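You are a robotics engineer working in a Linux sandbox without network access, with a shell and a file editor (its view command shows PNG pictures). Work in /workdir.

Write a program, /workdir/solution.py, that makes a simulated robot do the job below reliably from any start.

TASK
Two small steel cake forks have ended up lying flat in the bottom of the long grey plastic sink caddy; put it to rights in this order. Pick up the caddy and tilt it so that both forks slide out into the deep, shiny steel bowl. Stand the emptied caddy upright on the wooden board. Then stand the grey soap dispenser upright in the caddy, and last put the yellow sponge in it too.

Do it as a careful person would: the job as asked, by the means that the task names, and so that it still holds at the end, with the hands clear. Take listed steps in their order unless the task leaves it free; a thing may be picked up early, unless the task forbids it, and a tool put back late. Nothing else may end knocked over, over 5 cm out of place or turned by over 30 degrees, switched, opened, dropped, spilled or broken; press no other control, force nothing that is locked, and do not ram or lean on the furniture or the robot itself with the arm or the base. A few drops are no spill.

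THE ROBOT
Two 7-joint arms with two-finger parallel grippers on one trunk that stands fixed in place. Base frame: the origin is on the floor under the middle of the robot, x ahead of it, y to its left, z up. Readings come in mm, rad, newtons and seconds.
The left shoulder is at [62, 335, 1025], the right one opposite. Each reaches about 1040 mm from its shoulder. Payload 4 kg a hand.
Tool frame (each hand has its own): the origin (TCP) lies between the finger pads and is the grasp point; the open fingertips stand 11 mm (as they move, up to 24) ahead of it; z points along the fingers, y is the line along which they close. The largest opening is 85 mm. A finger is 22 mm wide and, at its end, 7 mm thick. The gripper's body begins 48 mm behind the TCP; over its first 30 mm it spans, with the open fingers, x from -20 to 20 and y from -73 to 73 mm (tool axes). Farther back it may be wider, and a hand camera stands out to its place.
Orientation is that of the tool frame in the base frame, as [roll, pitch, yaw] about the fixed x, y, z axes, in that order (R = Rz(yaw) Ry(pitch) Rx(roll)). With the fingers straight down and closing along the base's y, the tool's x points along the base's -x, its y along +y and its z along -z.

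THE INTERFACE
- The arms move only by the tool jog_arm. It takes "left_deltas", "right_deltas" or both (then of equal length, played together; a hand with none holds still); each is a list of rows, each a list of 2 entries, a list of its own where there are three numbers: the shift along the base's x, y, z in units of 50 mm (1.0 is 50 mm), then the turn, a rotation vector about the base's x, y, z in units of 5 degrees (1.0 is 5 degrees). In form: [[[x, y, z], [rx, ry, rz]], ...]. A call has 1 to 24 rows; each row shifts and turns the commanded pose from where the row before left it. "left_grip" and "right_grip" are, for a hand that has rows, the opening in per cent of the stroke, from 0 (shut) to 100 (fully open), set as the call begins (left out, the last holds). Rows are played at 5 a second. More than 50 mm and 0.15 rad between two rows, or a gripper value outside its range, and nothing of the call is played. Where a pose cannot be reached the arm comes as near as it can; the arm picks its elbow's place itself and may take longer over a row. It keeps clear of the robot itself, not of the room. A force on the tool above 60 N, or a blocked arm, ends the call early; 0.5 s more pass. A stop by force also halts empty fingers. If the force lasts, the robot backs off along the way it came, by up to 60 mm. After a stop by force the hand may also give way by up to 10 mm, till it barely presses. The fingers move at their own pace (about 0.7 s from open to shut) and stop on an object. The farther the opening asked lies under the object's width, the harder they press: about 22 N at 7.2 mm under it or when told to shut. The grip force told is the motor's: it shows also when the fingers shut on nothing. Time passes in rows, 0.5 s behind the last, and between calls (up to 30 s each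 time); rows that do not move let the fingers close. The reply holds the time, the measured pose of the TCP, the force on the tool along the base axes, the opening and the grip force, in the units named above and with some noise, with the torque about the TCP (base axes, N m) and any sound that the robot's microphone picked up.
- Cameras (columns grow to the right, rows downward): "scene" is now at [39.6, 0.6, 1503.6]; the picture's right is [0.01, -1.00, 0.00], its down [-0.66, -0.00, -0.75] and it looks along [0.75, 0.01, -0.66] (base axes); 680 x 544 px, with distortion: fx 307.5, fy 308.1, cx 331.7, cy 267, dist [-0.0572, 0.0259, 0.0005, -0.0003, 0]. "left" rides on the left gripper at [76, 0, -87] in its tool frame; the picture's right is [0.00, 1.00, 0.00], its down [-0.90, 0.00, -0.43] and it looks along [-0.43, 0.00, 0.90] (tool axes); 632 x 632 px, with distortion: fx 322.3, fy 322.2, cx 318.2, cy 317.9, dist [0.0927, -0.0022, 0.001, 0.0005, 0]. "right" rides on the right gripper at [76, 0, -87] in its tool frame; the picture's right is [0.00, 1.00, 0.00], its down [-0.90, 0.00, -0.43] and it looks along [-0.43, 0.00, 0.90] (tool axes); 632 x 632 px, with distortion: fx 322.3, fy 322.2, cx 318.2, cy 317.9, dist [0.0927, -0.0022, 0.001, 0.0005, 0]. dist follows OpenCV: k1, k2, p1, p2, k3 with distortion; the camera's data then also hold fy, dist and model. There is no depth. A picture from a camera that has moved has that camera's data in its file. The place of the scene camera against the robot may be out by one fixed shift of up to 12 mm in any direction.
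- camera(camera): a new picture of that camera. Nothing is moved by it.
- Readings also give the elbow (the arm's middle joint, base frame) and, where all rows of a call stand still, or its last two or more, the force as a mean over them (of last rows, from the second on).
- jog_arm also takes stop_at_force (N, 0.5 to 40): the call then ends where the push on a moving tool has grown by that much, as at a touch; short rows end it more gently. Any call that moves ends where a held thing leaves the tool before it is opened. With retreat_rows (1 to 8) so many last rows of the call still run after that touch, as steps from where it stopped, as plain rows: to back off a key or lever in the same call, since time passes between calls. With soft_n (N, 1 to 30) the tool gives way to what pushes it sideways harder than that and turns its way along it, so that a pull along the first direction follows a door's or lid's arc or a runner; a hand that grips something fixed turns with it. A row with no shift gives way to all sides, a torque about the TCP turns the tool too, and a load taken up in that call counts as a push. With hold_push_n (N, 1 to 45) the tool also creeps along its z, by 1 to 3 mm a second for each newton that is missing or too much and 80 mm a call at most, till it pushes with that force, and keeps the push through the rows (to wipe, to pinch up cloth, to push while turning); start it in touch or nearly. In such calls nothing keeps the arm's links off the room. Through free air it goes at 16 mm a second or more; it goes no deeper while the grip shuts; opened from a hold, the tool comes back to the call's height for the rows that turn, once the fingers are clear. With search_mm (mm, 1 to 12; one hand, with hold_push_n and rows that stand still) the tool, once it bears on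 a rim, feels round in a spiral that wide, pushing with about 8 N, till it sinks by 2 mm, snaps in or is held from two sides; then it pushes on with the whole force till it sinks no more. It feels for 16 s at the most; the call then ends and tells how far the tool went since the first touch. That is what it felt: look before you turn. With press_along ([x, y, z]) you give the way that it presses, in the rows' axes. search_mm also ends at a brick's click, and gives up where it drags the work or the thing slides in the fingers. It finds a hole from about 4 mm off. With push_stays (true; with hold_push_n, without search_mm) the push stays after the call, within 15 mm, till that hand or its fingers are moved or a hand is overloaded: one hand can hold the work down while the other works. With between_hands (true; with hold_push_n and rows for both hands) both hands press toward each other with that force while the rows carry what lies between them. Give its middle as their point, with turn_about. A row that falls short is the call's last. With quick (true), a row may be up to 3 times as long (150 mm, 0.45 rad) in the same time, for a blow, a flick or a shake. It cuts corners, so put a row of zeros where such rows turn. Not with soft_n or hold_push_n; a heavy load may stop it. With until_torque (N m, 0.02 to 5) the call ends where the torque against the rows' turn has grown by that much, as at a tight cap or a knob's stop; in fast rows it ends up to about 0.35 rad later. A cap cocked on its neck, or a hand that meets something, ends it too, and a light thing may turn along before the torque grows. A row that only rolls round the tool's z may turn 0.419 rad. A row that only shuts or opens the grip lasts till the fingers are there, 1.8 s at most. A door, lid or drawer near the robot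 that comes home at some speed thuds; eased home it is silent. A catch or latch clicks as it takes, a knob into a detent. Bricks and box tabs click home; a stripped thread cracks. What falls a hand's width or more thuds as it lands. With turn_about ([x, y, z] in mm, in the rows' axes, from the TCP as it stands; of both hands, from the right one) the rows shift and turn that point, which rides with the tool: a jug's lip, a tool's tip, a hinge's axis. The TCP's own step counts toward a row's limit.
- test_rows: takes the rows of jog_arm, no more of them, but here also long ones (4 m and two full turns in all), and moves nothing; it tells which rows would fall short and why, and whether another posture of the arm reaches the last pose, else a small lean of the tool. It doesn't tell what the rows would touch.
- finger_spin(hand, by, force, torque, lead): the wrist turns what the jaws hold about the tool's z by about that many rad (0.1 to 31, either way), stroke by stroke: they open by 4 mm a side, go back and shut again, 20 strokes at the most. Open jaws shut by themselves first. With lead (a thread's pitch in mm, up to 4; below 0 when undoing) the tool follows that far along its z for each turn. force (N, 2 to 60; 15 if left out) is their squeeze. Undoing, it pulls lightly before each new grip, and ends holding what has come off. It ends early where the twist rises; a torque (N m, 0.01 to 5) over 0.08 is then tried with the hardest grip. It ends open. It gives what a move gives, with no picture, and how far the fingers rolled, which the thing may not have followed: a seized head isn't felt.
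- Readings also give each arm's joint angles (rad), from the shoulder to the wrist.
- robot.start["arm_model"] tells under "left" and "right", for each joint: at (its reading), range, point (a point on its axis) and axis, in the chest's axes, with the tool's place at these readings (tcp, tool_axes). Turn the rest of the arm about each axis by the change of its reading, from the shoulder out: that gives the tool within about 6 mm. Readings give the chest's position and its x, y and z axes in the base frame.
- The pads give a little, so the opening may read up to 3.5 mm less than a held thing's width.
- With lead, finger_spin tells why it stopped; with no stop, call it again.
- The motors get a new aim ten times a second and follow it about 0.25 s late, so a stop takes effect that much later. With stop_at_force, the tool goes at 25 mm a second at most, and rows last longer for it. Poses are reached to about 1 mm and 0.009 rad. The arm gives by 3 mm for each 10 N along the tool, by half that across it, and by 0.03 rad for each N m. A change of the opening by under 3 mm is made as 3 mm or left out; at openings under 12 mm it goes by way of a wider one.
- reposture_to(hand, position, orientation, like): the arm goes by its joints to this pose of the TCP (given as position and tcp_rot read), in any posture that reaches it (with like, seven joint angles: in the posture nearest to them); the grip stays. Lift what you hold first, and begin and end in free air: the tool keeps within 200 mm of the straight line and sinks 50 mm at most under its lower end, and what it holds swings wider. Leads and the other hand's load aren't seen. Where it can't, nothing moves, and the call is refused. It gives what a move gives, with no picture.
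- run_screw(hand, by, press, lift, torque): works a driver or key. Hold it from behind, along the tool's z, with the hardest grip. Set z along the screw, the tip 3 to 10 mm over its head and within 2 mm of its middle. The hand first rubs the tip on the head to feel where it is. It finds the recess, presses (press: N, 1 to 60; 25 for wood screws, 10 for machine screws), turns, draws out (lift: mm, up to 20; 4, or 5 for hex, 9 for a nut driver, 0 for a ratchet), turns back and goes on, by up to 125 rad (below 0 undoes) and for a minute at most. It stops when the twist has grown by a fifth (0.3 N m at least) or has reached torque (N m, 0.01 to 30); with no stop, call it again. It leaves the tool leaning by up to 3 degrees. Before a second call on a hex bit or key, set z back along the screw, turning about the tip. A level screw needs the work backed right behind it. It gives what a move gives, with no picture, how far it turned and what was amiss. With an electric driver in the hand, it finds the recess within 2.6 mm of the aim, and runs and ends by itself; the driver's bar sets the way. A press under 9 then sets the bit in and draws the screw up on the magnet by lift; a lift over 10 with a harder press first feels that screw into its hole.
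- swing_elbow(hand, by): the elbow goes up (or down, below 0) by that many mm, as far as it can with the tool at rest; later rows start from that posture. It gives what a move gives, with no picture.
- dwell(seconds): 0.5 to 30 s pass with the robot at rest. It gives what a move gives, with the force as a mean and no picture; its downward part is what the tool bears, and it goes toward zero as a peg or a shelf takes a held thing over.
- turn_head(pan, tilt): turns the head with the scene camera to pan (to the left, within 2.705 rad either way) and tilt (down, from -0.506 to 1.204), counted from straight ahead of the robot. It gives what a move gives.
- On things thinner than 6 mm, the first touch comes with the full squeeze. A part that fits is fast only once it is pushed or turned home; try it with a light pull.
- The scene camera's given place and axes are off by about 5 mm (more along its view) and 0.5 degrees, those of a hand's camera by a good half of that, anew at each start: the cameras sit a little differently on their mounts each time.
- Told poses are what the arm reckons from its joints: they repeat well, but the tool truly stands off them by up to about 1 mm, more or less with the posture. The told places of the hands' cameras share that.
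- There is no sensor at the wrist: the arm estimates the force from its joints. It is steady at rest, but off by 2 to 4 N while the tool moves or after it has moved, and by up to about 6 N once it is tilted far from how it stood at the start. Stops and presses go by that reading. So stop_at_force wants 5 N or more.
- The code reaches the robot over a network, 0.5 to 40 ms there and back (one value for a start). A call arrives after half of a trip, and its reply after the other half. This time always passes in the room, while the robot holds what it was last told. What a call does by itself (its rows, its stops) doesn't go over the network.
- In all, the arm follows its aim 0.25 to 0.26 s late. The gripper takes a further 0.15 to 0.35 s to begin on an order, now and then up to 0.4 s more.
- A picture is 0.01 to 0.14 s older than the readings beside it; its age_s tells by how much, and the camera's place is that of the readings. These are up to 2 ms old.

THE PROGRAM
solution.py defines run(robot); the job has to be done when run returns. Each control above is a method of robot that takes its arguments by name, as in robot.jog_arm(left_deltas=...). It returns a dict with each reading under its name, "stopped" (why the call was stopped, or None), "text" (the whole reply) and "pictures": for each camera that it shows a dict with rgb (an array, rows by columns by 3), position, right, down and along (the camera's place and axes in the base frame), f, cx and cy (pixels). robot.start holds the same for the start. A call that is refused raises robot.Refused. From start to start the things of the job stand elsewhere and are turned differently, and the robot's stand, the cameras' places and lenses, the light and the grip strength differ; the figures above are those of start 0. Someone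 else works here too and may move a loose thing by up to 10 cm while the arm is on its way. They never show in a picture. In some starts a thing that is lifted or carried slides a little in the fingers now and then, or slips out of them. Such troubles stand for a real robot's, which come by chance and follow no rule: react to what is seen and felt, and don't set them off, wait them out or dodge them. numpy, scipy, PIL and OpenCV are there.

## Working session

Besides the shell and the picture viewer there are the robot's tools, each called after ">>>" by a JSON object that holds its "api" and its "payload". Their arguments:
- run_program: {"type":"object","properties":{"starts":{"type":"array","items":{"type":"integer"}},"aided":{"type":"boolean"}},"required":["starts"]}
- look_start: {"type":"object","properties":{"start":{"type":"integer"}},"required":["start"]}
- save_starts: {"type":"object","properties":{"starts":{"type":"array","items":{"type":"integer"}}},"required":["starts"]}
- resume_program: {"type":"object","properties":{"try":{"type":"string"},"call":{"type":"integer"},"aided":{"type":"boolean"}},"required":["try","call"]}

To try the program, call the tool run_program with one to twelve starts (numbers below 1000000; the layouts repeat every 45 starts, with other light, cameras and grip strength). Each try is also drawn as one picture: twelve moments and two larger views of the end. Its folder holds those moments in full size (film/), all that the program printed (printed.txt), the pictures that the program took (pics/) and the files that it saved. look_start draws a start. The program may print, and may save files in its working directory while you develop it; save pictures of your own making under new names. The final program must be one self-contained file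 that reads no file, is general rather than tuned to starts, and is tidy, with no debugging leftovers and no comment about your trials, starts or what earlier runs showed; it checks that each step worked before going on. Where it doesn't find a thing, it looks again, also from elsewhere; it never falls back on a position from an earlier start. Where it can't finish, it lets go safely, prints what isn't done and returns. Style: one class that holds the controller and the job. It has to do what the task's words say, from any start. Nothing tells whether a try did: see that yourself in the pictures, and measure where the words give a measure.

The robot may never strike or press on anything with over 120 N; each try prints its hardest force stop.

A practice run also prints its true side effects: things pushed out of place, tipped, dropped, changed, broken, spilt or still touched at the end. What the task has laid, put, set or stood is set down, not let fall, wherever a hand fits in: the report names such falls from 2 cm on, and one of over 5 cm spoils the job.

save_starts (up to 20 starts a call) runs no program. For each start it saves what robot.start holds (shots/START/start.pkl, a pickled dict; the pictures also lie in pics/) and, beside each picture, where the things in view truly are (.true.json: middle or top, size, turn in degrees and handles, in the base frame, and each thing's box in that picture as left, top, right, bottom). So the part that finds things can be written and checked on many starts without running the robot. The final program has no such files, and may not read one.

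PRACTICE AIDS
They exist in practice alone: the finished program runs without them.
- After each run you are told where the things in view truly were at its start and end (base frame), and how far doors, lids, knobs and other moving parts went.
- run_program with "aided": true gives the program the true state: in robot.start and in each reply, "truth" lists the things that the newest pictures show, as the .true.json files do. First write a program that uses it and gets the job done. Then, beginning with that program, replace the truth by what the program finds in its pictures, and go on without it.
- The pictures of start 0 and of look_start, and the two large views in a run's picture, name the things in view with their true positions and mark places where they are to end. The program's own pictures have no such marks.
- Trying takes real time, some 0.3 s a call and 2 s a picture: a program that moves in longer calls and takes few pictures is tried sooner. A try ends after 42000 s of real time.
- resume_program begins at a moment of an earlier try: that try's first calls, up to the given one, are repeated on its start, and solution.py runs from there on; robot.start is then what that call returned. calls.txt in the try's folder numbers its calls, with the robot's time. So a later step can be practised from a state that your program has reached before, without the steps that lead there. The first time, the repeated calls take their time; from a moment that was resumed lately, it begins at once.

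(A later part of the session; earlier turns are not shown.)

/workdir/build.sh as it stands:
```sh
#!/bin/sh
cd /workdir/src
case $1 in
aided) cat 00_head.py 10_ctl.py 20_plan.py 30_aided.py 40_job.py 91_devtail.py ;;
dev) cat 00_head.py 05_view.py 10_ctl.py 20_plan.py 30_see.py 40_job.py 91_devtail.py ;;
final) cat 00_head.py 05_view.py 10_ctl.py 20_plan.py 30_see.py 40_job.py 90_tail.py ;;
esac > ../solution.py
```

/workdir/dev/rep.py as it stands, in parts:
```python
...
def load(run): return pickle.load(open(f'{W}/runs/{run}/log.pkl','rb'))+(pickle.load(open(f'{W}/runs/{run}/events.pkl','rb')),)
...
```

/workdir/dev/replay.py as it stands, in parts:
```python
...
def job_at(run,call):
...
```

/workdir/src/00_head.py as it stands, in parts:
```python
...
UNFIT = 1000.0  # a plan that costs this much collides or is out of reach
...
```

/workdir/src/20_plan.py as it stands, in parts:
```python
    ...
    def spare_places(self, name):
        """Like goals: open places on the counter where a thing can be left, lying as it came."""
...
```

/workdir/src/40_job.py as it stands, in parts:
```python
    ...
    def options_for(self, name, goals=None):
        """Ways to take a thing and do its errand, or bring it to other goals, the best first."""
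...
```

```bash
cd /workdir; cat src/40_job.py src/90_tail.py src/91_devtail.py
```

```text
    # ----------------------------------------------------------------------------- looking

    def look_at(self, point, distance, views=()):
        """Views of a point by a hand, from another side than the views given: one or none."""
        heading, lean = combinations(range(0, 360, 30), (5, 20, 35, 48))
        tools = tool_pose(point, heading, lean) @ pose((-60, 0, 87 - distance))
        extra = 0.1 * lean
        for view in views:
            extra += (8 - np.linalg.norm(tools[:, :3, 3] - view.frame[:3, 3], axis=1) / 35).clip(0)
        hand = self.go_to_best(HANDS, tools, extra)
        if not hand:
            return []
        view = self.snap(hand)
        self.rest(hand)
        return [view]

    def overview(self):
        return [self.snap(camera) for camera in CAMERAS]

    def register(self):
        """Finds the kitchen's frame with the head's camera, looking round if it has to."""
        self.room = self.find_room(self.view_of("scene", self.robot.start["pictures"]["scene"]))
        if self.room is not None:
            return
        for pan in (0.0, -0.6, 0.6, -1.2, 1.2):
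            self.call("turn_head", pan=pan, tilt=0.75)
            self.room = self.find_room(self.snap("scene"))
            if self.room is not None:
                x, y, _ = apply(self.room, SURVEY)[0]
                self.call("turn_head", pan=float(np.arctan2(y, x)), tilt=0.75)
                return
        raise GiveUp("cannot find the counter")

    def survey(self):
        """Measures the cameras' mounts, the kitchen's frame and the places of all the things."""
        self.register()
        for hand in HANDS:
            self.rest(hand)
        head, *views = self.overview()
        for point in apply(self.room, SURVEY[:3]):
            views += self.look_at(point, 400)
        for hand in HANDS:
            self.calibrate_hand([view for view in views if view.camera == hand])
        self.room = refine(views, marks_of("room"), self.room, self.room, (0, 0, 0.02, 15, 15, 0),
                           (25, 18, 12, 8, 5, 4))
        for name in PARTS:
            self.locate(name, views)
        self.calibrate_head(head)
        pump = apply(self.things["dispenser"], [(0, 0, 155)])
        if not any(sample(view, pump)[3] > 0.99 for view in views):
            self.locate("dispenser", self.look_at(pump[0] - (0, 0, 60), 400) + views)

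    def update(self, name, views):
        """Brings a thing's place up to date if the views show it; tells whether they do."""
        place = self.find(name, views, self.things.get(name))
        if place is not None:
            self.things[name] = place
        return place is not None

    def locate(self, name, views):
        """Like update, but looks again, first near the old place and then all over the counter."""
        if self.update(name, views):
            return
        prior, looks = self.things.pop(name, None), []
        near = [apply(prior, [(0, 0, 40)])[0]] * 2 if prior is not None else []
        for number, point in enumerate([*near, *apply(self.room, SURVEY)]):
            looks += self.look_at(point, 400, looks)
            place = self.find(name, looks[-2:], prior if number < len(near) else None) if looks else None
            if place is not None:
                self.things[name] = place
                return
        raise GiveUp(f"cannot find the {name}")

    def has_moved(self, name, views, tolerance):
        """Whether a thing is off the place where it was last seen, as far as the views can tell."""
        corners = combinations((-40, 40), (-20, 20), (0,)).T if name != "bowl" else [(0, 0, 0)]
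        before = apply(self.things[name], corners)
        if not self.update(name, views) and self.is_in_sight(name, views):
            raise Mishap(f"the {name} is no longer there")
        return np.linalg.norm(apply(self.things[name], corners) - before, axis=1).max() > tolerance

    def review(self, name):
        """Looks at a thing from close by and brings all places up to date; gives the close views."""
        close = self.look_at(apply(self.things.get(name, self.origin), [(0, 0, 40)])[0], 330)
        views = close + self.overview()
        for other in PARTS:
            needed = other in (name, SUPPORTS[name]) or other == "bowl" and not self.poured
            (self.locate if needed else self.update)(other, views)
        return close

    def is_holding(self, name, hand):
        return self.opening(hand) > HOLDS[name].least and self.state[hand + "_grip_force"] > 2

    def check_load(self):
        """Makes sure that the thing is still well held and measures how; gives the views taken."""
        name, hand, grip = self.held
        if not self.is_holding(name, hand):
            self.held = None
            self.grip(hand, width_between_pads(name, grip) + HOLDS[name].release)
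            self.creep(hand, glide(self.tool(hand), backed(self.tool(hand), STANDOFF), 4), 15, absent=(name,))
            del self.things[name]
            raise Mishap(f"the {name} slipped out")
        views = self.overview()
        self.held = name, hand, self.measure_load(views)
        self.things[name] = self.tool(hand) @ self.held[2]
        narrowed, self.width = self.width - self.opening(hand), self.opening(hand)
        if narrowed > 8 or np.linalg.norm((inverse(self.held[2]) - inverse(grip))[:3, 3]) > 20:
            raise Mishap(f"the {name} slid in the fingers")
        return views

    # ----------------------------------------------------------------------------- the job

    @staticmethod
    def grips_for(name, grasps):
        """The thing's poses in the tool frame; the caddy's x points away from the hand."""
        grips = inverse(grasps)
        return grips @ pose(yaw=180.0 * (grasps[..., 0, 3] > 0)) if name == "caddy" else grips

    def options_for(self, name, goals=None):
        """Ways to take a thing and do its errand, or bring it to other goals, the best first."""
        def onward(hand, q, tools, grasps):
            if name == "caddy" and not self.poured and not goals:
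                return self.plan_pour(hand, q, tools, self.grips_for(name, grasps))[0]
            return self.plan_delivery(hand, q, tools, self.grips_for(name, grasps), name, goals)[0]

        options = []
        for grasps, liking, opening in self.grasps(name):
            tools = self.things[name] @ grasps
            for tried in self.tried:
                liking = liking + 12 * ((np.linalg.norm((tools - tried)[:, :3, 3], axis=1) < 20)
                                        & (np.linalg.norm(turn_between(tried, tools), axis=1) < 0.3))
            options += self.plan_grasp(name, grasps, liking, opening, onward)
        return sorted(options, key=lambda option: option[0])

    def rate_ends(self):
        """Prices each end of the caddy for the dispenser by how well the sponge goes in after it."""
        dispenser, costs = self.things["dispenser"], []
        for end in (1, -1):
            self.things["dispenser"] = self.things["caddy"] @ pose((end * DISPENSER_SEAT, 0, CADDY_WALL), 90)
            options = self.options_for("sponge")
            costs.append(min(options[0][0], 70) if options else 100)
        self.things["dispenser"], self.end_costs = dispenser, np.array(costs) - min(costs)

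    def pick_up(self, name, options):
        """Takes a thing in one of some ways and lifts it clear of where it stood."""
        for _, hand, q, grasp, opening in options[:6]:
            if self.travel(hand, q, opening):
                break
        else:
            raise Mishap(f"no way to reach the {name}")
        self.tried.append(self.things[name] @ grasp)
        standoff = self.tool(hand)
        try:
            self.close_on(name, hand, grasp)
        except Mishap:
            self.grip(hand, opening)
            self.follow(hand, standoff, stride=15)
            raise
        self.held = name, hand, self.grips_for(name, inverse(self.things[name]) @ self.tool(hand))
        self.origin, self.width = self.tool(hand) @ self.held[2], self.opening(hand)
        self.follow(hand, shifted(self.tool(hand), (0, 0, 35)), stride=8)
        self.check_load()

    def close_on(self, name, hand, grasp):
        """Goes in along the fingers, looking twice more on the way, and shuts them on a thing."""
        planned = self.things[name]
        goal = planned @ grasp
        for distance in (STANDOFF, 40):
            if not self.follow(hand, backed(goal, distance), stride=20):
                raise Mishap(f"the way to the {name} is blocked")
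            place = self.find(name, [self.snap(hand)], self.things[name])
            if place is None:
                raise Mishap(f"the {name} is no longer there")
            self.things[name] = place
            change = inverse(planned) @ place
            if np.linalg.norm(change[:3, 3]) > 20 or abs(yaw_of(change)) > (30 if name == "dispenser" else 12):
                raise Mishap(f"the {name} has moved")
            goal = (place @ pose(yaw=-yaw_of(change)) if name == "dispenser" else place) @ grasp
        if not self.follow(hand, np.array([backed(goal, 35), goal]), stride=5, stop_at_force=12):
            raise Mishap(f"the fingers ran into something at the {name}")
        self.grip(hand, HOLDS[name].squeeze)
        if not self.is_holding(name, hand):
            raise Mishap(f"the fingers missed the {name}")

    def carry(self, path):
        """Takes the held thing up and then across, but no farther once it stirs in the fingers."""
        name, hand, _ = self.held
        return all(self.follow(hand, leg, stride=22, sweep=0.08) and self.is_holding(name, hand)
                   and abs(self.opening(hand) - self.width) < 3 for leg in (self.tool(hand), path[:3], path[3:]))

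    def pour(self):
        """Tilts the held caddy over the bowl until no fork is left in it."""
        _, hand, _ = self.held
        for _ in range(5):
            cost, paths, headings = self.plan_pour(
                hand, self.joints(hand)[None], self.tool(hand)[None], self.held[2][None])
            if cost[0] >= UNFIT:
                raise Mishap("no way to the bowl")
            arrived = self.carry(paths[0, :-1])
            if not self.has_moved("bowl", self.check_load(), 20) and arrived:
                break
        else:
            raise Mishap("cannot bring the caddy to the bowl")
        self.tilt(headings[0], POUR_TILTS[:2])
        self.poured = self.tilt(headings[0], POUR_TILTS[2:])
        away_from_fingers = 1 if inverse(self.held[2])[1, 3] > 0 else -1
        for cant in (20, 10, -15, 0):
            cants = cant * away_from_fingers * np.hanning(len(SHAKE_TILTS)) ** 0.3
            self.poured = self.poured or self.tilt(headings[0], SHAKE_TILTS, cants)
        if not self.poured:
            raise Mishap("the forks stay in the caddy")

    def tilt(self, heading, tilts, cants=0.0):
        """Tilts the caddy over the bowl, as far as there is room; tells whether that emptied it."""
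        _, hand, grip = self.held
        self.creep(hand, self.pouring_poses(heading, tilts, cants) @ inverse(grip), 8, load=("caddy", grip))
        self.call("dwell", seconds=0.7)
        view = self.check_load()[CAMERAS.index(hand)]
        return tilt_of(self.things["caddy"]) > 85 and not self.sees_forks(self.things["caddy"], view)

    def deliver(self, support, goals=None):
        """Carries the held thing to its place, lowers it till it stands and lets it go."""
        name, hand, _ = self.held
        aside = np.zeros(3)
        for _ in range(6):
            cost, paths = self.plan_delivery(hand, self.joints(hand)[None], self.tool(hand)[None],
                                             self.held[2][None], name, goals)
            if cost[0] >= UNFIT:
                break
            goal = paths[0, -1] @ self.held[2]
            arrived = self.carry(paths[0, :-3])
            views = self.check_load()
            if support:
                before = self.things[support]
                if self.has_moved(support, views, 15):
                    continue
                goal = self.things[support] @ inverse(before) @ goal
            if arrived:
                if self.lower(shifted(goal, aside), 30):
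                    return self.let_go(shifted(goal, aside))
                aside[:2] = self.random.uniform(-8, 8, 2)
        raise Mishap(f"cannot set the {name} down")

    def lower(self, goal, slack):
        """Lowers the held thing till it stands; if that is over slack mm early, lifts it again."""
        name, hand, grip = self.held
        end = goal @ inverse(grip)
        above = shifted(end, (0, 0, max(self.tool(hand)[2, 3] - end[2, 3], 12)))
        self.follow(hand, above, stride=10, sweep=0.04)
        if self.follow(hand, shifted(end, (0, 0, 12)), stride=5, stop_at_force=10):
            self.follow(hand, shifted(end, (0, 0, -8)), stride=2, stop_at_force=7)
        if self.tool(hand)[2, 3] - end[2, 3] < slack:
            return True
        self.follow(hand, above, stride=10)
        self.check_load()
        return False

    def let_go(self, place):
        """Opens the fingers round the held thing, which stands at a place, and backs them away."""
        name, hand, grip = self.held
        self.things[name], self.origin, self.held = place, place, None
        self.grip(hand, width_between_pads(name, grip) + HOLDS[name].release)
        self.follow(hand, backed(self.tool(hand), STANDOFF), stride=15)

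    def put_back(self):
        """Sets the held thing down where it came from, or else on an open part of the counter."""
        name, hand, grip = self.held
        offset = (self.tool(hand) @ grip - self.origin)[:3, 3]
        if np.hypot(*offset[:2]) < 30 and (offset[2] < 8 or self.lower(self.origin, np.inf)):
            return self.let_go(self.origin)
        self.deliver(None, self.spare_places(name))

    def make_safe(self):
        """Sets down what is held, which then has to be found anew, and takes both hands away."""
        if self.held:
            name, hand, _ = self.held
            try:
                self.put_back()
            except Mishap:
                if self.held:
                    drop = lowest(self.things[name], name) - COUNTER
                    self.follow(hand, shifted(self.tool(hand), (0, 0, -drop)), stride=5, stop_at_force=7)
                    self.let_go(self.tool(hand) @ self.held[2])
            self.things.pop(name, None)
        for hand in HANDS:
            self.rest(hand)

    def is_placed(self, name):
        """Whether a thing, as last seen, stands where the job wants it."""
        within = inverse(self.things[SUPPORTS[name]]) @ self.things[name]
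        x, y, z = apply(within, [(0, 0, 15)])[0]
        if name == "caddy":
            return self.poured and np.hypot(x, y) < 35 and tilt_of(within) < 8
        return abs(x) < 80 and abs(y) < 25 and z < 45 and (name == "sponge" or tilt_of(within) < 10)

    def attempt(self, name):
        """Does a thing's errand; if it lies too awkwardly for that, first moves it into the open."""
        self.origin = self.things[name]
        if name == "dispenser":
            self.rate_ends()
        options = self.options_for(name)
        if not options:
            goals = self.spare_places(name)
            self.pick_up(name, self.options_for(name, goals))
            return self.deliver(None, goals)
        self.pick_up(name, options)
        if name == "caddy" and not self.poured:
            self.pour()
        self.deliver(SUPPORTS[name])

    def errand(self, name):
        """Takes a thing to its place and looks whether it is there, trying again after mishaps."""
        for _ in range(8):
            try:
                self.attempt(name)
            except Mishap as mishap:
                print(f"Trying again: {mishap}.")
            self.make_safe()
            close = self.review(name)
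            if name == "caddy" and any(self.sees_forks(self.things[name], view) for view in close):
                self.poured = False
            if self.is_placed(name):
                return
        raise GiveUp(f"the {name} is not in its place")

    def run(self):
        try:
            self.survey()
            for name in HOLDS:
                self.errand(name)
            for name in HOLDS:
                if not self.is_placed(name):
                    raise GiveUp(f"the {name} did not stay in its place")
        except GiveUp as trouble:
            print("Not done:", trouble)
        if self.room is not None:
            self.make_safe()

def run(robot):
    CaddyJob(robot).run()

class Logger:
    def __init__(s, robot):
        s.r=robot; s.start=robot.start; s.Refused=robot.Refused; s.log=[('start',{},{k:v for k,v in robot.start.items() if k!='pictures'})]; s.notes={}; s.events=[]
    def __getattr__(s, name):
        def f(**k):
            try: r=getattr(s.r,name)(**k)
            except s.Refused as e:
                s.log.append((name,k,{'refused':str(e)})); print('REFUSED',name,str(e)[:80]); raise
            s.log.append((name,k,{a:b for a,b in r.items() if a!='pictures'}))
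            if r.get('stopped') and 'stop_at_force' not in k: print('STOPPED',len(s.log)-1,name,r['stopped'][:70])
            return r
        return f
class DevJob(CaddyJob):
    def ev(s,kind,**k):
        import time
        s.robot.events.append(dict(k,kind=kind,call=len(s.robot.log)-1,cpu=time.process_time()))
    def snap(s,camera):
        import inspect
        v=super().snap(camera); L=s.robot; v.call=len(L.log)-1
        L.notes[v.call]=dict(camera=camera,held=s.held,things=dict(s.things),room=s.room,mounts=dict(s.mounts),tint=np.median(s.tints[camera],axis=0) if s.tints[camera] else 0,state={k:v for k,v in s.state.items() if k!='pictures'},stack=[f.function for f in inspect.stack()[1:8] if f.function[0]!='<'])
        return v
    def find(s,name,views,prior=None):
        s.dbg=None; p=super().find(name,views,prior); s.ev('find',name=name,views=[v.call for v in views],prior=prior,p=p,dbg=s.dbg,things=dict(s.things)); return p
    def measure_load(s,views):
        s.dbg=None; g=super().measure_load(views); t=s.tool(s.held[1]); s.ev('load',name=s.held[0],views=[v.call for v in views],prior=t@s.held[2],p=t@g,tool=t,dbg=s.dbg,w=s.opening(s.held[1])); return g
    def sees_forks(s,place,view):
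        r=super().sees_forks(place,view); s.ev('forks',views=[view.call],p=place,n=s.fk); return r
    def options_for(s,name,goals=None):
        o=super().options_for(name,goals); s.ev('options',name=name+'*'*bool(goals),best=[(c,h,g) for c,h,_,g,_ in o[:1]],n=len(o)); return o
    def lower(s,goal,slack):
        _,hand,grip=s.held; r=super().lower(goal,slack); s.ev('lower',gap=(s.tool(hand)@grip-goal)[2,3],ok=r); return r
def run(robot):
    import pickle
    L=Logger(robot); job=DevJob(L)
    try: job.run()
    finally:
        pickle.dump((L.log,L.notes),open('log.pkl','wb')); pickle.dump(L.events,open('events.pkl','wb'))
```

```bash
cd /workdir; cat src/05_view.py src/30_see.py
```

```text
# ------------------------------------------------------------------------------------ pictures

def ring(length, width, corner, z, x=0.0):
    """Points round a level rectangle with rounded corners."""
    quarter, step = combinations(range(4), range(5))
    angle, middle = np.radians(90 * quarter + 22.5 * step), np.radians(90 * quarter + 45)
    return np.c_[x + np.sign(np.cos(middle)) * (length / 2 - corner) + corner * np.cos(angle),
                 np.sign(np.sin(middle)) * (width / 2 - corner) + corner * np.sin(angle), 0 * angle + z]


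def marks(a, b, faces, outward, look, spacing):
    """Marks along an edge: place, direction, its two faces, outward, length and how it looks."""
    length = np.linalg.norm(b - a)
    count = int(np.ceil(length / spacing - 1e-6))
    return [np.r_[a + (b - a) * (k + 0.5) / count, (b - a) / length, *faces, outward, length / count,
                  LOOKS[look]] for k in range(count)]


def hull_marks(hull, look, spacing):
    """Marks on a convex part's edges; they show where one of their two faces is turned away."""
    normals, rows = hull.equations[:, :3], []
    for face, corner in itertools.product(range(len(normals)), range(3)):
        other = hull.neighbors[face, corner]
        if other > face and normals[face] @ normals[other] < 0.9995:
            a, b = hull.points[np.delete(hull.simplices[face], corner)]
            rows += marks(a, b, normals[[face, other]], normals[face] + normals[other], look, spacing)
    return rows


def line_marks(points, look, spacing):
    """Marks on a line that shows from all sides; seen from above, its inner side is on its left."""
    up = np.array([0.01, 0.0, 1.0])
    return [row for a, b in zip(points, points[1:])
            for row in marks(a, b, (up, -up), np.cross(b - a, up), look, spacing)]


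def hull_of(rings):
    return spatial.ConvexHull(np.concatenate([ring(*size) for size in rings]))


@functools.cache
def hulls_of(name):
    return [hull_of(rings) for _, *rings in PARTS[name]]


@functools.cache
def faces_of(name):
    return [np.unique(hull.equations.round(4) + 0.0, axis=0) for hull in hulls_of(name)]


@functools.cache
def marks_of(name):
    """The marks by which a thing, the pads, the sink or the sink with the counter's edge is known."""
    if name == "pads":
        return np.array([row for side in (-1, 1) for row in line_marks(np.array(PAD) * (1, side, 1), "any", 3)])
    if name in ("sink", "room"):
        turn = np.radians(np.arange(0, 361, 7.5))
        rows = line_marks(np.c_[SINK[0] + SINK[2] * np.cos(turn), SINK[1] + SINK[2] * np.sin(turn),
                                0 * turn + COUNTER], "dark", 30)
        if name == "room":
            rows += line_marks(np.array([(4, 750, COUNTER), (4, -8, COUNTER), (-650, -8, COUNTER)]), "light", 25)
        return np.array(rows)
    rows = [row for hull, (look, *_) in zip(hulls_of(name), PARTS[name])
            for row in hull_marks(hull, look, 4 + np.ptp(hull.points) / 12)]
    if name in RIMS:
        look, size = RIMS[name]
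        rows += line_marks(ring(*size)[np.r_[0:20, 0]], look, 20)
    return np.array(rows)


def placed(rows, place):
    """Marks as they lie when their thing stands at a place."""
    rows = rows.copy()
    rows[:, :15] = (rows[:, :15].reshape(-1, 5, 3) @ place[:3, :3].T).reshape(-1, 15)
    rows[:, :3] += place[:3, 3]
    return rows


def project(view, points):
    """Pixels of points; those that are behind the camera or far aside fall outside the picture."""
    x, y, z = np.moveaxis((points - view.frame[:3, 3]) @ view.frame[:3, :3], -1, 0)
    ahead = z > 0.5 * np.hypot(x, y) + 1
    x, y = x / np.where(ahead, z, 1e4), y / np.where(ahead, z, 1e4)
    k1, k2, p1, p2, k3 = view.distortion
    r2 = x * x + y * y
    scale = 1 + r2 * (k1 + r2 * (k2 + r2 * k3)) + 2 * (p1 * y + p2 * x)
    pixels = np.stack([x * scale + p2 * r2, y * scale + p1 * r2], -1) * view.focus + view.middle
    return np.where(ahead[..., None], pixels, -9).astype(np.float32)


def sample(view, points):
    """Brightness, blueness, greenness and visibility at points, each shaped like the points."""
    pixels = project(view, points).reshape(-1, 2)
    padded = np.pad(pixels, ((0, -len(pixels) % 256 + 256), (0, 0))).reshape(-1, 256, 2)
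    values = cv2.remap(view.layers, padded, None, cv2.INTER_LINEAR).reshape(-1, 4)[:len(pixels)]
    return values.T.reshape(4, *points.shape[:-1])


def make_view(picture, centres, radii):
    """A picture as layers of brightness and colour, blanked where spheres round the robot hide it."""
    frame = pose(picture["position"])
    frame[:3, :3] = np.transpose([picture["right"], picture["down"], picture["along"]])
    view = types.SimpleNamespace(frame=frame, distortion=np.array(picture["dist"], float),
                                 focus=(picture["f"], picture["fy"]), middle=(picture["cx"], picture["cy"]))
    height, width = picture["rgb"].shape[:2]
    grid = np.mgrid[1.5:height:4, 1.5:width:4][::-1]
    flat = cv2.undistortPoints(((grid.reshape(2, -1).T - view.middle) / view.focus)[:, None],
                               np.eye(3), view.distortion)[:, 0]
    rays = np.c_[flat, np.ones(len(flat))] / np.sqrt(1 + (flat ** 2).sum(1, keepdims=True))
    centres = apply(inverse(frame), centres)
    tangent = (centres ** 2).sum(1) - radii ** 2
    hidden = (rays @ centres[tangent > 0].T > np.sqrt(tangent[tangent > 0])).any(1)
    hidden = cv2.dilate(hidden.reshape(grid.shape[1:]).astype(np.float32), np.ones((3, 3)))
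    red, green, blue = np.moveaxis(np.log(cv2.GaussianBlur(picture["rgb"].astype(np.float32), (0, 0), 0.6) + 8), -1, 0)
    hues = cv2.GaussianBlur(np.dstack([blue - red, green - (red + blue) / 2]), (0, 0), 0.9)
    view.layers = np.dstack([(red + green + blue) / 3, hues, 1 - cv2.resize(hidden, (width, height))])
    return view


def hides(name, place, eye, points):
    """Whether a thing stands between an eye and each point; one can look into the open caddy."""
    eye, ways = apply(inverse(place), [eye])[0], (points - eye) @ place[:3, :3]
    hidden = np.zeros(len(points), bool)
    for planes in faces_of(name):
        rate = ways @ planes[:, :3].T + 1e-9
        meets = (2.0 - planes[:, :3] @ eye - planes[:, 3]) / rate
        entries = np.where(rate < 0, meets, -np.inf)
        entry, leave = entries.max(1), np.where(rate > 0, meets, np.inf).min(1)
        from_top = (planes[entries.argmax(1), 2] > 0.99) & (name == "caddy")
        hidden |= (0 < entry) & (entry < leave) & (np.where(from_top, leave, entry) < 0.99)
    return hidden


def outline(view, rows, places, others=()):
    """The marks that show at each of some places, unless one of the other things hides them."""
    eye = view.frame[:3, 3]
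    eyes = apply(inverse(places), [eye])[:, 0]
    first, second = (eyes @ rows[:, k:k + 3].T - (rows[:, :3] * rows[:, k:k + 3]).sum(1) for k in (6, 9))
    index, row = np.nonzero(first * second < 0)
    rows, turns = rows[row], places[index, :3, :3]
    sight = eyes[index] - rows[:, :3]
    distance = np.linalg.norm(sight, axis=1)
    outward = np.cross(rows[:, 3:6], sight) / distance[:, None]
    share = np.linalg.norm(outward, axis=1) + 1e-9
    outward *= (np.sign((outward * rows[:, 12:15]).sum(1)) / share)[:, None]
    points, along, outward = (np.einsum("nij,nj->ni", turns, own) for own in (rows[:, :3], rows[:, 3:6], outward))
    points += places[index, :3, 3]
    clear = np.ones(len(points), bool)
    for name, place in others:
        clear &= ~hides(name, place, eye, points)
    return types.SimpleNamespace(
        index=index, points=points, along=along / share.clip(0.4)[:, None], outward=outward, clear=clear,
        pixel=distance / view.focus[0], length=rows[:, 15] * share, looks=rows[:, 16:].T)


def fits_colour(looks, blue, green):
    off = np.maximum(np.abs(blue - looks[0]) / looks[1], np.abs(green - looks[2]) / looks[3])
    return (3 - 3 * off).clip(0, 1)


def evidence(view, line, offsets, span):
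    """How much the picture looks like the expected edge at offsets (k, s) outward of an outline's
    marks, comparing what lies span mm to either side; and whether it shows there at all."""
    span = np.maximum(span, 1.5 * line.pixel)[:, None, None]
    middles = line.points[:, None] + line.outward[:, None] * offsets[..., None]
    across, along = line.outward[:, None] * span, line.along[:, None] * span
    corners = np.array([[sample(view, middles + a * across + b * along) for b in (-1, 1)] for a in (-1, 1)])
    looks, inside = line.looks[..., None], corners[0].mean(0)
    layers = np.stack([corners[:, :, 0] / 0.1, corners[:, :, 1] / looks[4] + corners[:, :, 2] / looks[5]], 2)
    step, drift = (layers[0] - layers[1]).mean(0), (layers[:, 0] - layers[:, 1]).mean(0)
    bright, hue = step / np.sqrt(step ** 2 + (2 * drift) ** 2 + 1)
    value = looks[6] * hue + looks[7] * bright + looks[8] * np.abs(bright)
    shown = (corners[:, :, 3].min((0, 1)) > 0.99) & line.clear[:, None]
    return value * fits_colour(looks, inside[1], inside[2]) * shown, shown


def tally(views, rows, places, span, play=(0,), others=()):
    """For each of some places: how much of its outline the views bear out, how much of it shows in
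    them, and how long it is; edges may be off by play mm."""
    sums = np.zeros((3, len(places)))
    for view in views:
        line = outline(view, rows, places, others)
        value, shown = evidence(view, line, np.array([play], float), span)
        weight = line.length / line.pixel.clip(1) * shown.all(1)
        sums += [np.bincount(line.index, part, len(places))
                 for part in (weight * value.max(1), weight, line.length / len(views))]
    return sums


def agreement(views, rows, places, span, play=(0,), others=()):
    """How well the views bear out each of some places, from 0 to 1."""
    good, seen, whole = tally(views, rows, places, span, play, others)
    return good / (seen + 0.1 * whole + 1e-9)


def shortlist(views, rows, places, others):
    """The few of many places that the views bear out best."""
    parts = np.array_split(places, len(places) // 3000 + 1)
    scores = np.concatenate([agreement(views, rows[::3], part, 6, (0,)) for part in parts])
    places = places[np.argsort(-scores)[:300]]
    scores = agreement(views, rows, places, 4, (-3, 3), others)
    return list(places[distinct(apply(places, [(0, 0, 0), (0, 0, 60)]).reshape(-1, 6), scores, 3, 35)])


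def moved(place, pivot, steps):
    """A place after each of some steps: turns (rad) and shifts (mm) in the axes of a pivot."""
    moves = pose(steps[..., 3:])
    moves[..., :3, :3] = Rotation.from_rotvec(steps[..., :3]).as_matrix()
    return pivot @ moves @ inverse(pivot) @ place


def refine(views, rows, start, pivot, freedom, reaches=(14, 10, 7, 5, 4, 3), others=()):
    """Moves a place till its outline lies on the edges in the views.

    freedom tells how far it is likely to be turned and shifted in the pivot's axes; reaches tell
    how far, round by round, the edges are looked for. No view is trusted beyond half a pixel.
    """
    place, state, freedom = start, np.zeros(6), np.array(freedom, float)
    steps = np.linspace(-1, 1, 15)
    for reach in reaches:
        stiffness, pull = np.eye(6), -state
        for view in views:
            line = outline(view, rows, place[None], others)
            offsets = np.maximum(reach, 2.5 * line.pixel)[:, None] * steps
            value, shown = evidence(view, line, offsets, reach / 5)
            value = value * (1 - 0.3 * steps ** 2)
            share = np.exp(12 * value)
            miss = (share * offsets).sum(1) / share.sum(1)
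            weight = value.max(1).clip(0) ** 2 * line.length / line.pixel / 5
            weight *= shown[:, 3:-3].all(1) / (1 + (2 * miss / offsets[:, -1]) ** 2)
            weight /= (1 + weight.sum() / 8) * line.pixel ** 2
            points, outward = apply(inverse(pivot), line.points), line.outward @ pivot[:3, :3]
            slopes = np.c_[np.cross(points, outward), outward] * freedom
            stiffness += slopes.T @ (slopes * weight[:, None])
            pull = pull + slopes.T @ (weight * miss)
        state = state + np.linalg.solve(stiffness, pull)
        place = moved(start, pivot, state * freedom)
    return place


def search(views, rows, start, pivot, freedom, span, others=()):
    """Like refine, for a place whose edges may lie many times span mm off, among other edges."""
    random, best = np.random.default_rng(0), np.zeros((1, 6))
    for count, spread in ((2400, 1.5), (600, 0.4), (300, 0.15)):
        tries = random.normal(size=(count // len(best), *best.shape)) * spread * np.sign(freedom) + best
        tries = np.r_[best, tries.reshape(-1, 6)]
        good, seen, _ = tally(views, rows, moved(start, pivot, tries * freedom), span, others=others)
        best = tries[np.argsort(1.5 * (tries ** 2).sum(1) + 0.3 * seen - good)[:10]]
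    return refine(views, rows, moved(start, pivot, best[0] * freedom), pivot, freedom, (2 * span,) * 3, others)


def distinct(points, scores, count, apart):
    """Indices of the best scores whose points lie at least some way apart."""
    scores, chosen = scores.copy(), []
    while len(chosen) < count and len(scores) and scores.max() > 0:
        chosen.append(scores.argmax())
        scores[np.linalg.norm(points - points[chosen[-1]], axis=1) < apart] = 0
    return chosen

    # ------------------------------------------------------------------------------ seeing

    def snap(self, camera):
        """A new view by one of the cameras."""
        picture = self.call("camera", camera=camera)["pictures"][camera]
        return self.view_of(camera, picture)

    def view_of(self, camera, picture):
        """A picture with the arms blanked out and with the counter's colour taken as neutral."""
        centres, radii = zip(*(self.body(hand, self.joints(hand)[None], self.opening(hand)) for hand in HANDS))
        view = make_view(picture, np.concatenate(centres, 1)[0], np.concatenate(radii) + 4)
        view.camera, view.frame = camera, view.frame @ self.mounts[camera]
        view.tool = self.tool(camera) if camera in HANDS else None
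        if self.room is not None and not self.held:
            _, blue, green, shown = sample(view, self.free_spots(25))
            self.tints[camera] += list(np.c_[blue, green][shown > 0.99])
        if self.tints[camera]:
            view.layers[..., 1:3] -= np.median(self.tints[camera], axis=0)
        return view

    def free_spots(self, step):
        """Points on the counter that none of the fittings takes up."""
        spots = combinations(np.arange(-750, 580, step), np.arange(-570, 800, step), (COUNTER,)).T
        spots = spots[on_counter(spots, 0)]
        gaps = clearance(spots[:, None] + (0, 0, 20), np.zeros(1), blocks(pose(), FITTINGS))
        return apply(self.room, spots[gaps > 0])

    def find_room(self, view):
        """The kitchen's frame, from the sink and the counter's edge in a view, or None."""
        sink, rows = pose((-SINK[0], -SINK[1], 0)), marks_of("room")
        middles = combinations(range(150, 1100, 12), range(-900, 900, 12), (0,)).T
        scores = agreement([view], marks_of("sink"), pose(middles) @ sink, 6, (-4, 4))
        rooms = pose(middles[distinct(middles, scores, 150, 13), None], np.arange(0, 360, 1.5)) @ sink
        stands = inverse(rooms)[..., :3, 3]
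        rooms = rooms[(stands[..., 0] < -100) & (stands[..., 1] > 100)]
        scores = agreement([view], rows, rooms, 6, (-5, 5))
        rooms = np.array([refine([view], rows, room, room, (0, 0, 0.05, 30, 30, 0))
                          for room in rooms[distinct(rooms[:, :3, 3], scores, 5, 25)]])
        scores = agreement([view], rows, rooms, 3, (-4, 0, 4))
        return rooms[scores.argmax()] if scores.max() > 0.45 else None

    def remount(self, views, move):
        """Corrects a camera's frame and its views, in which everything showed moved by that much."""
        change = inverse(move)
        self.mounts[views[0].camera] = self.mounts[views[0].camera] @ change
        for view in views:
            view.frame = view.frame @ change

    def calibrate_hand(self, views):
        """Measures how a hand's camera sits, by the open fingers in its views."""
        bare = [copy.copy(view) for view in views]
        for view in bare:
            view.frame, view.layers = pose(), np.maximum(view.layers, np.float32((-9, -9, -9, 1)))
        pads = placed(marks_of("pads"), inverse(views[0].frame) @ views[0].tool)
        self.remount(views, search(bare, pads, pose(), pose(), (0.004, 0.004, 0.004, 2.5, 2.5, 3.7), 0.7))

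    def calibrate_head(self, view):
        """Measures how the head's camera sits, by all that the hands' cameras have found."""
        known = {**self.things, "room": self.room}
        rows = np.concatenate([placed(marks_of(name), place) for name, place in known.items()])
        move = search([view], rows, pose(), view.frame, (0.008, 0.008, 0.008, 8, 8, 10), 3)
        self.remount([view], inverse(view.frame) @ move @ view.frame)

    def resting_spots(self, name):
        """Points on the counter, the board and the floors of sink and caddy where a thing can be."""
        spots = self.free_spots(10)
        if name in HOLDS:
            x, y = combinations(range(-140, 141, 10), range(-140, 141, 10))
            basin = np.c_[x + SINK[0], y + SINK[1], 0 * x + BASIN_FLOOR][np.hypot(x, y) < BASIN_RADIUS - 20]
            spots = np.r_[spots, apply(self.room, basin)]
        for support, size, height in (("board", BOARD[:2], BOARD[2]), ("caddy", CADDY_INSIDE, CADDY_WALL)):
            if support in self.things and name in HOLDS and name != support:
                over = np.abs(apply(inverse(self.things[support]), spots)[:, :2]) < np.array(size) / 2
                spots[over.all(1), 2] = self.things[support][2, 3] + height
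        for other in {"caddy", "bowl"} & set(self.things) if name in ("dispenser", "sponge") else ():
            spots = spots[clearance(spots[:, None] + (0, 0, 30), np.zeros(1), solid(other, self.things[other])) > 10]
        return spots

    def guesses(self, name, views, prior):
        """For each way in which a thing can lie, its likely places, going by its colour alone."""
        spots, look = self.resting_spots(name), LOOKS[PARTS[name][0][0]]
        if prior is not None:
            spots = spots[np.linalg.norm(spots[:, :2] - prior[:2, 3], axis=1) < 140]
        for height, yaws, lie in LIES[name]:
            points = spots[:, None] + combinations((-10, 10), (-10, 10), (height,)).T
            _, blue, green, shown = np.stack([sample(view, points) for view in views], 1)
            unlike_counter = (blue / look[4] + green / look[5]).clip(0, 2.5)
            fit = fits_colour(look, blue, green) * (0.5 + 0.2 * unlike_counter) * (shown > 0.99)
            fit = fit.sum((0, 2)) / ((shown > 0.99).sum((0, 2)) + 1)
            likely = np.argsort(-fit)[:12000 // len(yaws)]
            yield (pose(spots[likely[fit[likely] > 0.2], None], yaws) @ pose(*lie)).reshape(-1, 4, 4)

    def find(self, name, views, prior=None):
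        """A thing's place as the views show it, or None; with a prior place, only near that."""
        rows, others = marks_of(name), [thing for thing in self.things.items() if thing[0] != name]
        places = []
        for guesses in self.guesses(name, views, prior):
            for place in shortlist(views, rows, guesses, others) if len(guesses) else ():
                tipped = tilt_of(place) > 20
                freedom = (0.1 * tipped, 0.1 * tipped, 0.3, 20, 20, 3 * tipped)
                for reaches in ((14, 10, 7), (7, 5, 4, 3)):
                    if name == "dispenser":
                        spun = place @ pose(yaw=np.arange(0, 360, 10))
                        place = spun[agreement(views, rows, spun, 3, (-2, 2), others).argmax()]
                    place = refine(views, rows, place, pose(place[:3, 3]), freedom, reaches, others)
                places.append(place)
        if prior is not None:
            freedom = (0, 0, 0.15 if name == "dispenser" else 0.02, 3, 3, 0)
            places.append(refine(views, rows, prior, pose(prior[:3, 3]), freedom, (8, 6, 4, 3), others))
        if not places:
            return None
        scores = agreement(views, rows, np.array(places), 2.5, (-1.5, 1.5), others)
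        scores -= 0.06 * (tilt_of(np.array(places)) > 20)
        if prior is not None:
            scores[-1] += 0.05
        self.dbg = np.array(places), scores
        place = places[scores.argmax()]
        if prior is not None:
            place = place @ pose(yaw=ALIKE[name] * np.round(yaw_of(inverse(place) @ prior) / ALIKE[name]))
        stays = prior is not None and np.linalg.norm((place - prior)[:3, 3]) < 6
        return place if scores.max() > FOUND[name] - 0.1 * stays else None

    def is_in_sight(self, name, views):
        """Whether most of a thing, at the place where it was last seen, would show in a view."""
        others = [thing for thing in self.things.items() if thing[0] != name]
        lines = [outline(view, marks_of(name), self.things[name][None], others) for view in views]
        return any(np.average((sample(view, line.points)[3] > 0.99) & line.clear, weights=line.length) > 0.7
                   for view, line in zip(views, lines))

    def measure_load(self, views):
        """The held thing's pose in the tool frame; it can slide and turn between the pads."""
        name, hand, grip = self.held
        if name == "dispenser":  # its pump blocks the hand's view; the opening tells if it sinks far
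            return grip
        tool, rows = self.tool(hand), marks_of(name)
        down = tool[:3, :3] @ (tool[2, :3] * (-1, 0, -1))
        places = pose(np.outer(range(0, 72, 6), down)) @ tool @ grip
        good, seen, _ = tally(views, rows, places, 3, (-3, 3))
        places = np.array([places[0], *(search(views, rows, places[k], tool, (0.01, 0.07, 0.01, 10, 1, 10), 2.5)
                                        for k in sorted({0, (good - 0.3 * seen).argmax()}))])
        good, seen, _ = tally(views, rows, places, 2.5, (-1.5, 1.5))
        self.dbg = places, good, seen
        merit = good - 0.3 * seen
        merit[0] += 5 + 0.05 * seen[0]
        return inverse(tool) @ places[merit.argmax()]

    def sees_forks(self, place, view):
        """Whether something narrow, bright and less blue than the caddy shows on its floor."""
        floor = apply(place, combinations(range(-88, 89), range(-32, 33), (CADDY_WALL + 1,)).T)
        bright, blue, _, shown = sample(view, floor).reshape(4, 177, 65)
        shown = (shown > 0.99) & ~hides("caddy", place, view.frame[:3, 3], floor).reshape(shown.shape)
        ridges = cv2.morphologyEx(np.where(shown, bright, 9).astype(np.float32), cv2.MORPH_TOPHAT, np.ones((17, 17)))
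        self.dbg = bright, blue, shown, ridges
        self.fk = (shown & (ridges > 0.25) & (blue < 0.1)).sum()
        return (shown & (ridges > 0.25) & (blue < 0.1)).sum() > 220
```

```bash
cd /workdir; cat dev/t_lie.py dev/t_lie3.py dev/replay.py dev/ed.py; ls runs | tail -30
```

```text
from replay import *
rng=np.random.default_rng(int(sys.argv[1])); N=int(sys.argv[2]); OUT=[]
runs=sorted(os.path.basename(r) for r in glob.glob(W+'/runs/01[12]*'))
D=np.array([apply(inverse(true_room(s)),[truth(s)['washing-up liquid dispenser']['centre']])[0][:2] for s in range(35)])
for k in range(N):
    run=runs[rng.integers(len(runs))]; log,notes,E=load(run)
    j=job_at(run,[e['call'] for e in E if e['kind']=='options' and e['name']=='dispenser'][0]); j.poured=True
    sp=load_spheres('dispenser')
    while True:
        a=rng.uniform(0,2*np.pi); c=D[rng.integers(35)]+rng.uniform(20,130)*np.array([np.cos(a),np.sin(a)]); z=900
        sink=np.hypot(*(c-SINK[:2]))<175
        if sink: c=np.array(SINK[:2])+(c-SINK[:2])*rng.uniform(0,.6); z=770
        p=j.room@pose((*c,z),rng.uniform(0,360))@pose((-50,0,28),0,90)@pose(yaw=rng.uniform(55,305))
        C=apply(p,sp[:,:3])[None]
        if clearance(C,sp[:,3],np.r_[blocks(j.room,FITTINGS),solid('bowl',j.things['bowl'])])[0]>0 and (over_worktop(apply(inverse(j.room),C))-sp[:,3]).min()>-1: break
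    j.things['dispenser']=j.origin=p; t=time.time()
    o=j.options_for('dispenser'); o2=j.options_for('dispenser',j.spare_places('dispenser')) if not o or o[0][0]>70 else None
    OUT.append(dict(run=run,p=p,kp=inverse(j.room)@p,c=c,sink=sink,B=abs(yaw_of(j.room))<20,o=o[:1],o2=o2 and o2[:1],t=time.time()-t))
    pickle.dump(OUT,open(f'/tmp/lie{sys.argv[1]}.pkl','wb'))
from replay import *
O=sum([pickle.load(open(f'/tmp/lie{k}.pkl','rb')) for k in(0,1)],[])
for o in [o for o in O if not o['o'] and not o['o2']]:
    log,notes,E=load(o['run']); j=job_at(o['run'],[e['call'] for e in E if e['kind']=='options' and e['name']=='dispenser'][0]); j.poured=True
    j.things['dispenser']=j.origin=o['p']; s=f"{'AB'[int(o['B'])]} {o['c'].round()} {int(np.degrees(np.arctan2(o['kp'][1,2],o['kp'][0,2]))):5d}"
    for grasps,liking,opening in j.grasps('dispenser'):
        sp=hand_spheres(opening); T=o['p']@grasps; cnt=np.zeros(4,int)
        for hand in HANDS:
            r=j.crowding(apply(T,sp[:,:3]),sp[:,3],j.surroundings(hand),('dispenser',)); F=T[r<UNFIT]; cnt[0]=len(F)
            i,q=j.postures(hand,F); cnt[1]+=len(set(i))
            if len(i): c=j.strain(hand,q,opening,j.surroundings(hand),near=('dispenser',)); cnt[2]+=len(set(i[c<UNFIT]))
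            i,q=j.postures(hand,backed(F,100))
            if len(i): _,c=j.trace(hand,q,glide(backed(F[i],100),F[i],5),opening,near=('dispenser',)); cnt[3]+=len(set(i[c<UNFIT]))
        s+=f' | {cnt}'
    print(s)
from rep import *
def job_at(run,call):
    log,notes,E=load(run); j=mkjob(log[0][2])
    n=notes[max(k for k in notes if k<=call)]
    j.room=n['room']; j.things=dict(n['things']); j.held=n['held']; j.mounts=dict(n['mounts'])
    j.state=[l[2] for l in log[:call+1] if 'left_position' in l[2]][-1]
    for e in E:
        if e['call']==call and e['kind']=='find' and e['p'] is not None: j.things[e['name']]=e['p']
        if e['call']==call and e['kind']=='load': j.held=(e['name'],j.held[1],inverse(e['tool'])@e['p']); j.things[e['name']]=e['p']
    j.log,j.notes,j.E,j.run_name=log,notes,E,run
    return j
def views_at(j,calls):
    log=j.log; fs=sorted(f for f in glob.glob(f'{W}/runs/{j.run_name}/pics/*.png') if not os.path.basename(f).startswith('000'))
    idx=[i for i,l in enumerate(log) if l[0]=='camera']; out=[]; keep=j.state,j.held,j.mounts
    last=j.notes[max(j.notes)]['mounts']
    for c in calls:
        n=j.notes[c]; p=loadpic(fs[idx.index(c)]); j.state=n['state']; j.held=True; j.mounts=last; j.tints[n['camera']]=[n['tint']+np.zeros(2)]
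        v=j.view_of(n['camera'],p); v.rgb=p['rgb']; v.call=c; out.append(v)
    j.state,j.held,j.mounts=keep
    return out
def edit(p,*pairs):
    p='/workdir/'+p; s=open(p).read()
    for a,b in pairs:
        assert a in s,(p,a)
        s=s.replace(a,b)
    open(p,'w').write(s)
def between(p,a,b,new):
    p='/workdir/'+p; s=open(p).read(); i=s.index(a); k=s.index(b,i) if b else len(s)
    open(p,'w').write(s[:i]+new+s[k:])
009_start22
009_start27
009_start3
009_start31
009_start34
009_start7
010_start10
010_start13
010_start15
010_start18
010_start2
010_start34
010_start5
010_start7
010_start76
010_start9
011_start0
011_start1
011_start10
011_start13
012_start47
012_start48
012_start49
012_start50
012_start51
012_start52
012_start53
012_start54
012_start56
012_start57
```

```bash
cd /workdir; cat dev/rep.py | head -60; ./build.sh dev; cd dev; export OMP_NUM_THREADS=1; cat > t_lie4.py <<'E'
from replay import *
O=sum([pickle.load(open(f'/tmp/lie{k}.pkl','rb')) for k in(0,1)],[])
for n,o in enumerate([o for o in O if not o['o'] and not o['o2']]):
    log,notes,E=load(o['run']); j=job_at(o['run'],[e['call'] for e in E if e['kind']=='options' and e['name']=='dispenser'][0]); j.poured=True
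    j.things['dispenser']=j.origin=o['p']; s=f"{n} {'AB'[int(o['B'])]} {o['c'].round()} {int(np.degrees(np.arctan2(o['kp'][1,2],o['kp'][0,2]))):5d}"
    tr=j.trace; rec=[]
    def trace(hand,q,paths,opening,load=None,cost=0.0,**scene):
        # step by step
        q0=q; tot=np.zeros(len(q))+cost; alive=[(tot<UNFIT).sum()]
        for k in range(paths.shape[1]):
            q,tot=tr(hand,q,paths[:,k:k+1],opening,load,tot,**scene); alive.append((tot<UNFIT).sum())
        if load or scene.get('absent'): rec.append((hand,alive))
        return q,tot
    j.trace=trace
    g=j.spare_places('dispenser')
    j.options_for('dispenser',g)
    if rec:
        print(s, 'goal costs',g[1].min().round(),(g[1]<UNFIT).sum())
        for r in rec: print('    ',r[0],*r[1])
E
python t_lie4.py
```

```text
from see import *
H={'caddy':27.5,'dispenser':62.5,'sponge':15,'bowl':55.5,'board':6}
def tr(log,e,name):
    for i in e['views'][::-1]:
        for t in log[i][2].get('truth',[]):
            if t['name']==NAMES[name] and 'centre' in t: return t
def line(log,e):
    k=e['kind']; s=f"{e['call']:4d} {k:7s}"
    if k in('find','load'):
        n=e['name']; t=tr(log,e,n); s+=f' {n:9s} v{len(e["views"])}'
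        f=lambda p:(apply(p,[(0,0,H[n])])[0]-t['centre']) if t is not None and p is not None else None
        d,d0=f(e['p']),f(e['prior'])
        if k=='find':
            s+=f" s={e['dbg'][1].max():.2f}" if e['dbg'] else ' nothing'
            if e['p'] is None: s+=' MISS'
        else:
            P,g,sn=e['dbg'] or (0,np.zeros(1),[0]); s+=f" w={e['w']:.0f} good={g.round().astype(int)} seen={sn[0]:.0f} tilt={tilt_of(e['p']):.0f}/{t.get('tilt') if t else None}"
            R=e['tool'][:3,:3]; d,d0=(None if x is None else x@R for x in(d,d0))
        if d is not None: s+=f" err={d.round().astype(int)}"
        if d0 is not None: s+=f" before={d0.round().astype(int)}"
        if e['p'] is not None and e['prior'] is not None: s+=f" chg={np.linalg.norm((e['p']-e['prior'])[:3,3]):.0f}"
        return s,0 if d is None else np.linalg.norm(d)
    if k=='forks': return s+f" n={e['n']}",0
    if k=='options': return s+f" {e['name']} n={e['n']} "+''.join(f'{c:.0f} {h} {g[:3,3].round()} {180-tilt_of(g):.0f}' for c,h,g in e['best']),0
    if k=='lower': return s+f" gap={e['gap']:.1f} {e['ok']}",0
    return s+str({a:b for a,b in e.items() if a not in('kind','call','cpu')}),0
def load(run): return pickle.load(open(f'{W}/runs/{run}/log.pkl','rb'))+(pickle.load(open(f'{W}/runs/{run}/events.pkl','rb')),)
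if __name__=='__main__':
    mode=sys.argv[2] if len(sys.argv)>2 else ''
    for r in sorted(glob.glob(f'{W}/runs/{sys.argv[1]}*')):
        run=os.path.basename(r); log,notes,E=load(run); print('==',run,f"cpu {E[-1]['cpu']:.0f}")
        for e in E:
            s,d=line(log,e)
            odd=d>6 or 'MISS' in s or e['kind']=='forks' and 100<e['n']<400 or e['kind']=='lower' and (abs(e['gap'])>6 or not e['ok']) or e['kind']=='options' and (not e['n'] or e['best'][0][0]>60) or e['kind']=='find' and e['dbg'] and e['dbg'][1].max()<FOUND[e['name']]+.05
            if mode=='all' or odd or mode and e['kind'] in mode.split(','): print(s)
0 A [193. 137.]   162 goal costs 1.0 120
     left 882 882 582 582 321 314 313 312 306 290 277 224 215 186 130 60 11 0
     left 0 0 0 0
     left 0 0 0 0 0 0 0
1 A [503. 200.]    71 goal costs 0.0 120
     left 330 98 0 0 0 0 0 0 0 0 0 0 0 0 0 0 0 0
     left 0 0 0 0
     left 0 0 0 0 0 0 0
4 A [501. 160.]   103 goal costs 1.0 120
     left 336 162 18 12 12 12 10 9 8 7 5 2 1 1 1 1 1 0
     left 0 0 0 0
     left 0 0 0 0 0 0 0
8 B [463. 183.]  -111 goal costs 1.0 120
     right 864 864 528 288 288 276 187 103 17 3 0 0 0 0 0 0 0 0
     right 0 0 0 0
     right 0 0 0 0 0 0 0
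     right 504 504 168 168 165 125 107 57 23 0 0 0 0 0 0 0 0 0
     right 0 0 0 0
     right 0 0 0 0 0 0 0
10 A [471. 240.]    99 goal costs 1.0 120
     left 642 158 0 0 0 0 0 0 0 0 0 0 0 0 0 0 0 0
     left 0 0 0 0
     left 0 0 0 0 0 0 0
12 B [463. 122.]   170 goal costs 0.0 120
     right 936 936 732 312 312 297 198 51 12 0 0 0 0 0 0 0 0 0
     right 0 0 0 0
     right 0 0 0 0 0 0 0
     right 948 948 412 316 316 309 241 112 83 37 0 0 0 0 0 0 0 0
     right 0 0 0 0
     right 0 0 0 0 0 0 0
14 B [529. 131.]   -98 goal costs 1.0 120
     right 360 360 120 120 14 0 0 0 0 0 0 0 0 0 0 0 0 0
     right 0 0 0 0
     right 0 0 0 0 0 0 0
15 B [374.  91.]   101 goal costs 1.0 120
     right 1368 1368 652 456 456 443 251 137 22 0 0 0 0 0 0 0 0 0
     right 0 0 0 0
     right 0 0 0 0 0 0 0
     right 1302 1302 434 434 434 417 283 96 8 0 0 0 0 0 0 0 0 0
     right 0 0 0 0
     right 0 0 0 0 0 0 0
17 A [426. 233.]    73 goal costs 1.0 120
     left 864 360 0 0 0 0 0 0 0 0 0 0 0 0 0 0 0 0
     left 0 0 0 0
     left 0 0 0 0 0 0 0
19 B [510. 140.]   -78 goal costs 1.0 120
     right 864 864 288 288 288 0 0 0 0 0 0 0 0 0 0 0 0 0
     right 0 0 0 0
     right 0 0 0 0 0 0 0
     right 306 306 204 102 99 6 6 6 6 6 6 0 0 0 0 0 0 0
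     right 0 0 0 0
     right 0 0 0 0 0 0 0
20 B [424. 141.]    67 goal costs 1.0 120
     right 1272 1268 684 424 424 423 297 142 104 9 0 0 0 0 0 0 0 0
     right 0 0 0 0
     right 0 0 0 0 0 0 0
21 B [429. 232.]   109 goal costs 0.0 120
     right 1314 1314 438 438 438 438 408 274 189 120 71 40 15 0 0 0 0 0
     right 0 0 0 0
     right 0 0 0 0 0 0 0
22 A [472. 206.]   -66 goal costs 0.0 120
     left 540 514 174 154 150 149 148 131 81 74 38 6 5 0 0 0 0 0
     left 0 0 0 0
     left 0 0 0 0 0 0 0
     left 300 300 200 100 100 96 96 84 56 42 20 10 8 6 6 4 2 0
     left 0 0 0 0
     left 0 0 0 0 0 0 0
25 A [493. 180.]   129 goal costs 1.0 120
     left 888 888 532 296 294 294 291 288 288 128 7 0 0 0 0 0 0 0
     left 0 0 0 0
     left 0 0 0 0 0 0 0
     left 612 612 204 198 196 191 185 185 174 103 40 7 7 5 1 1 1 0
     left 0 0 0 0
     left 0 0 0 0 0 0 0
```

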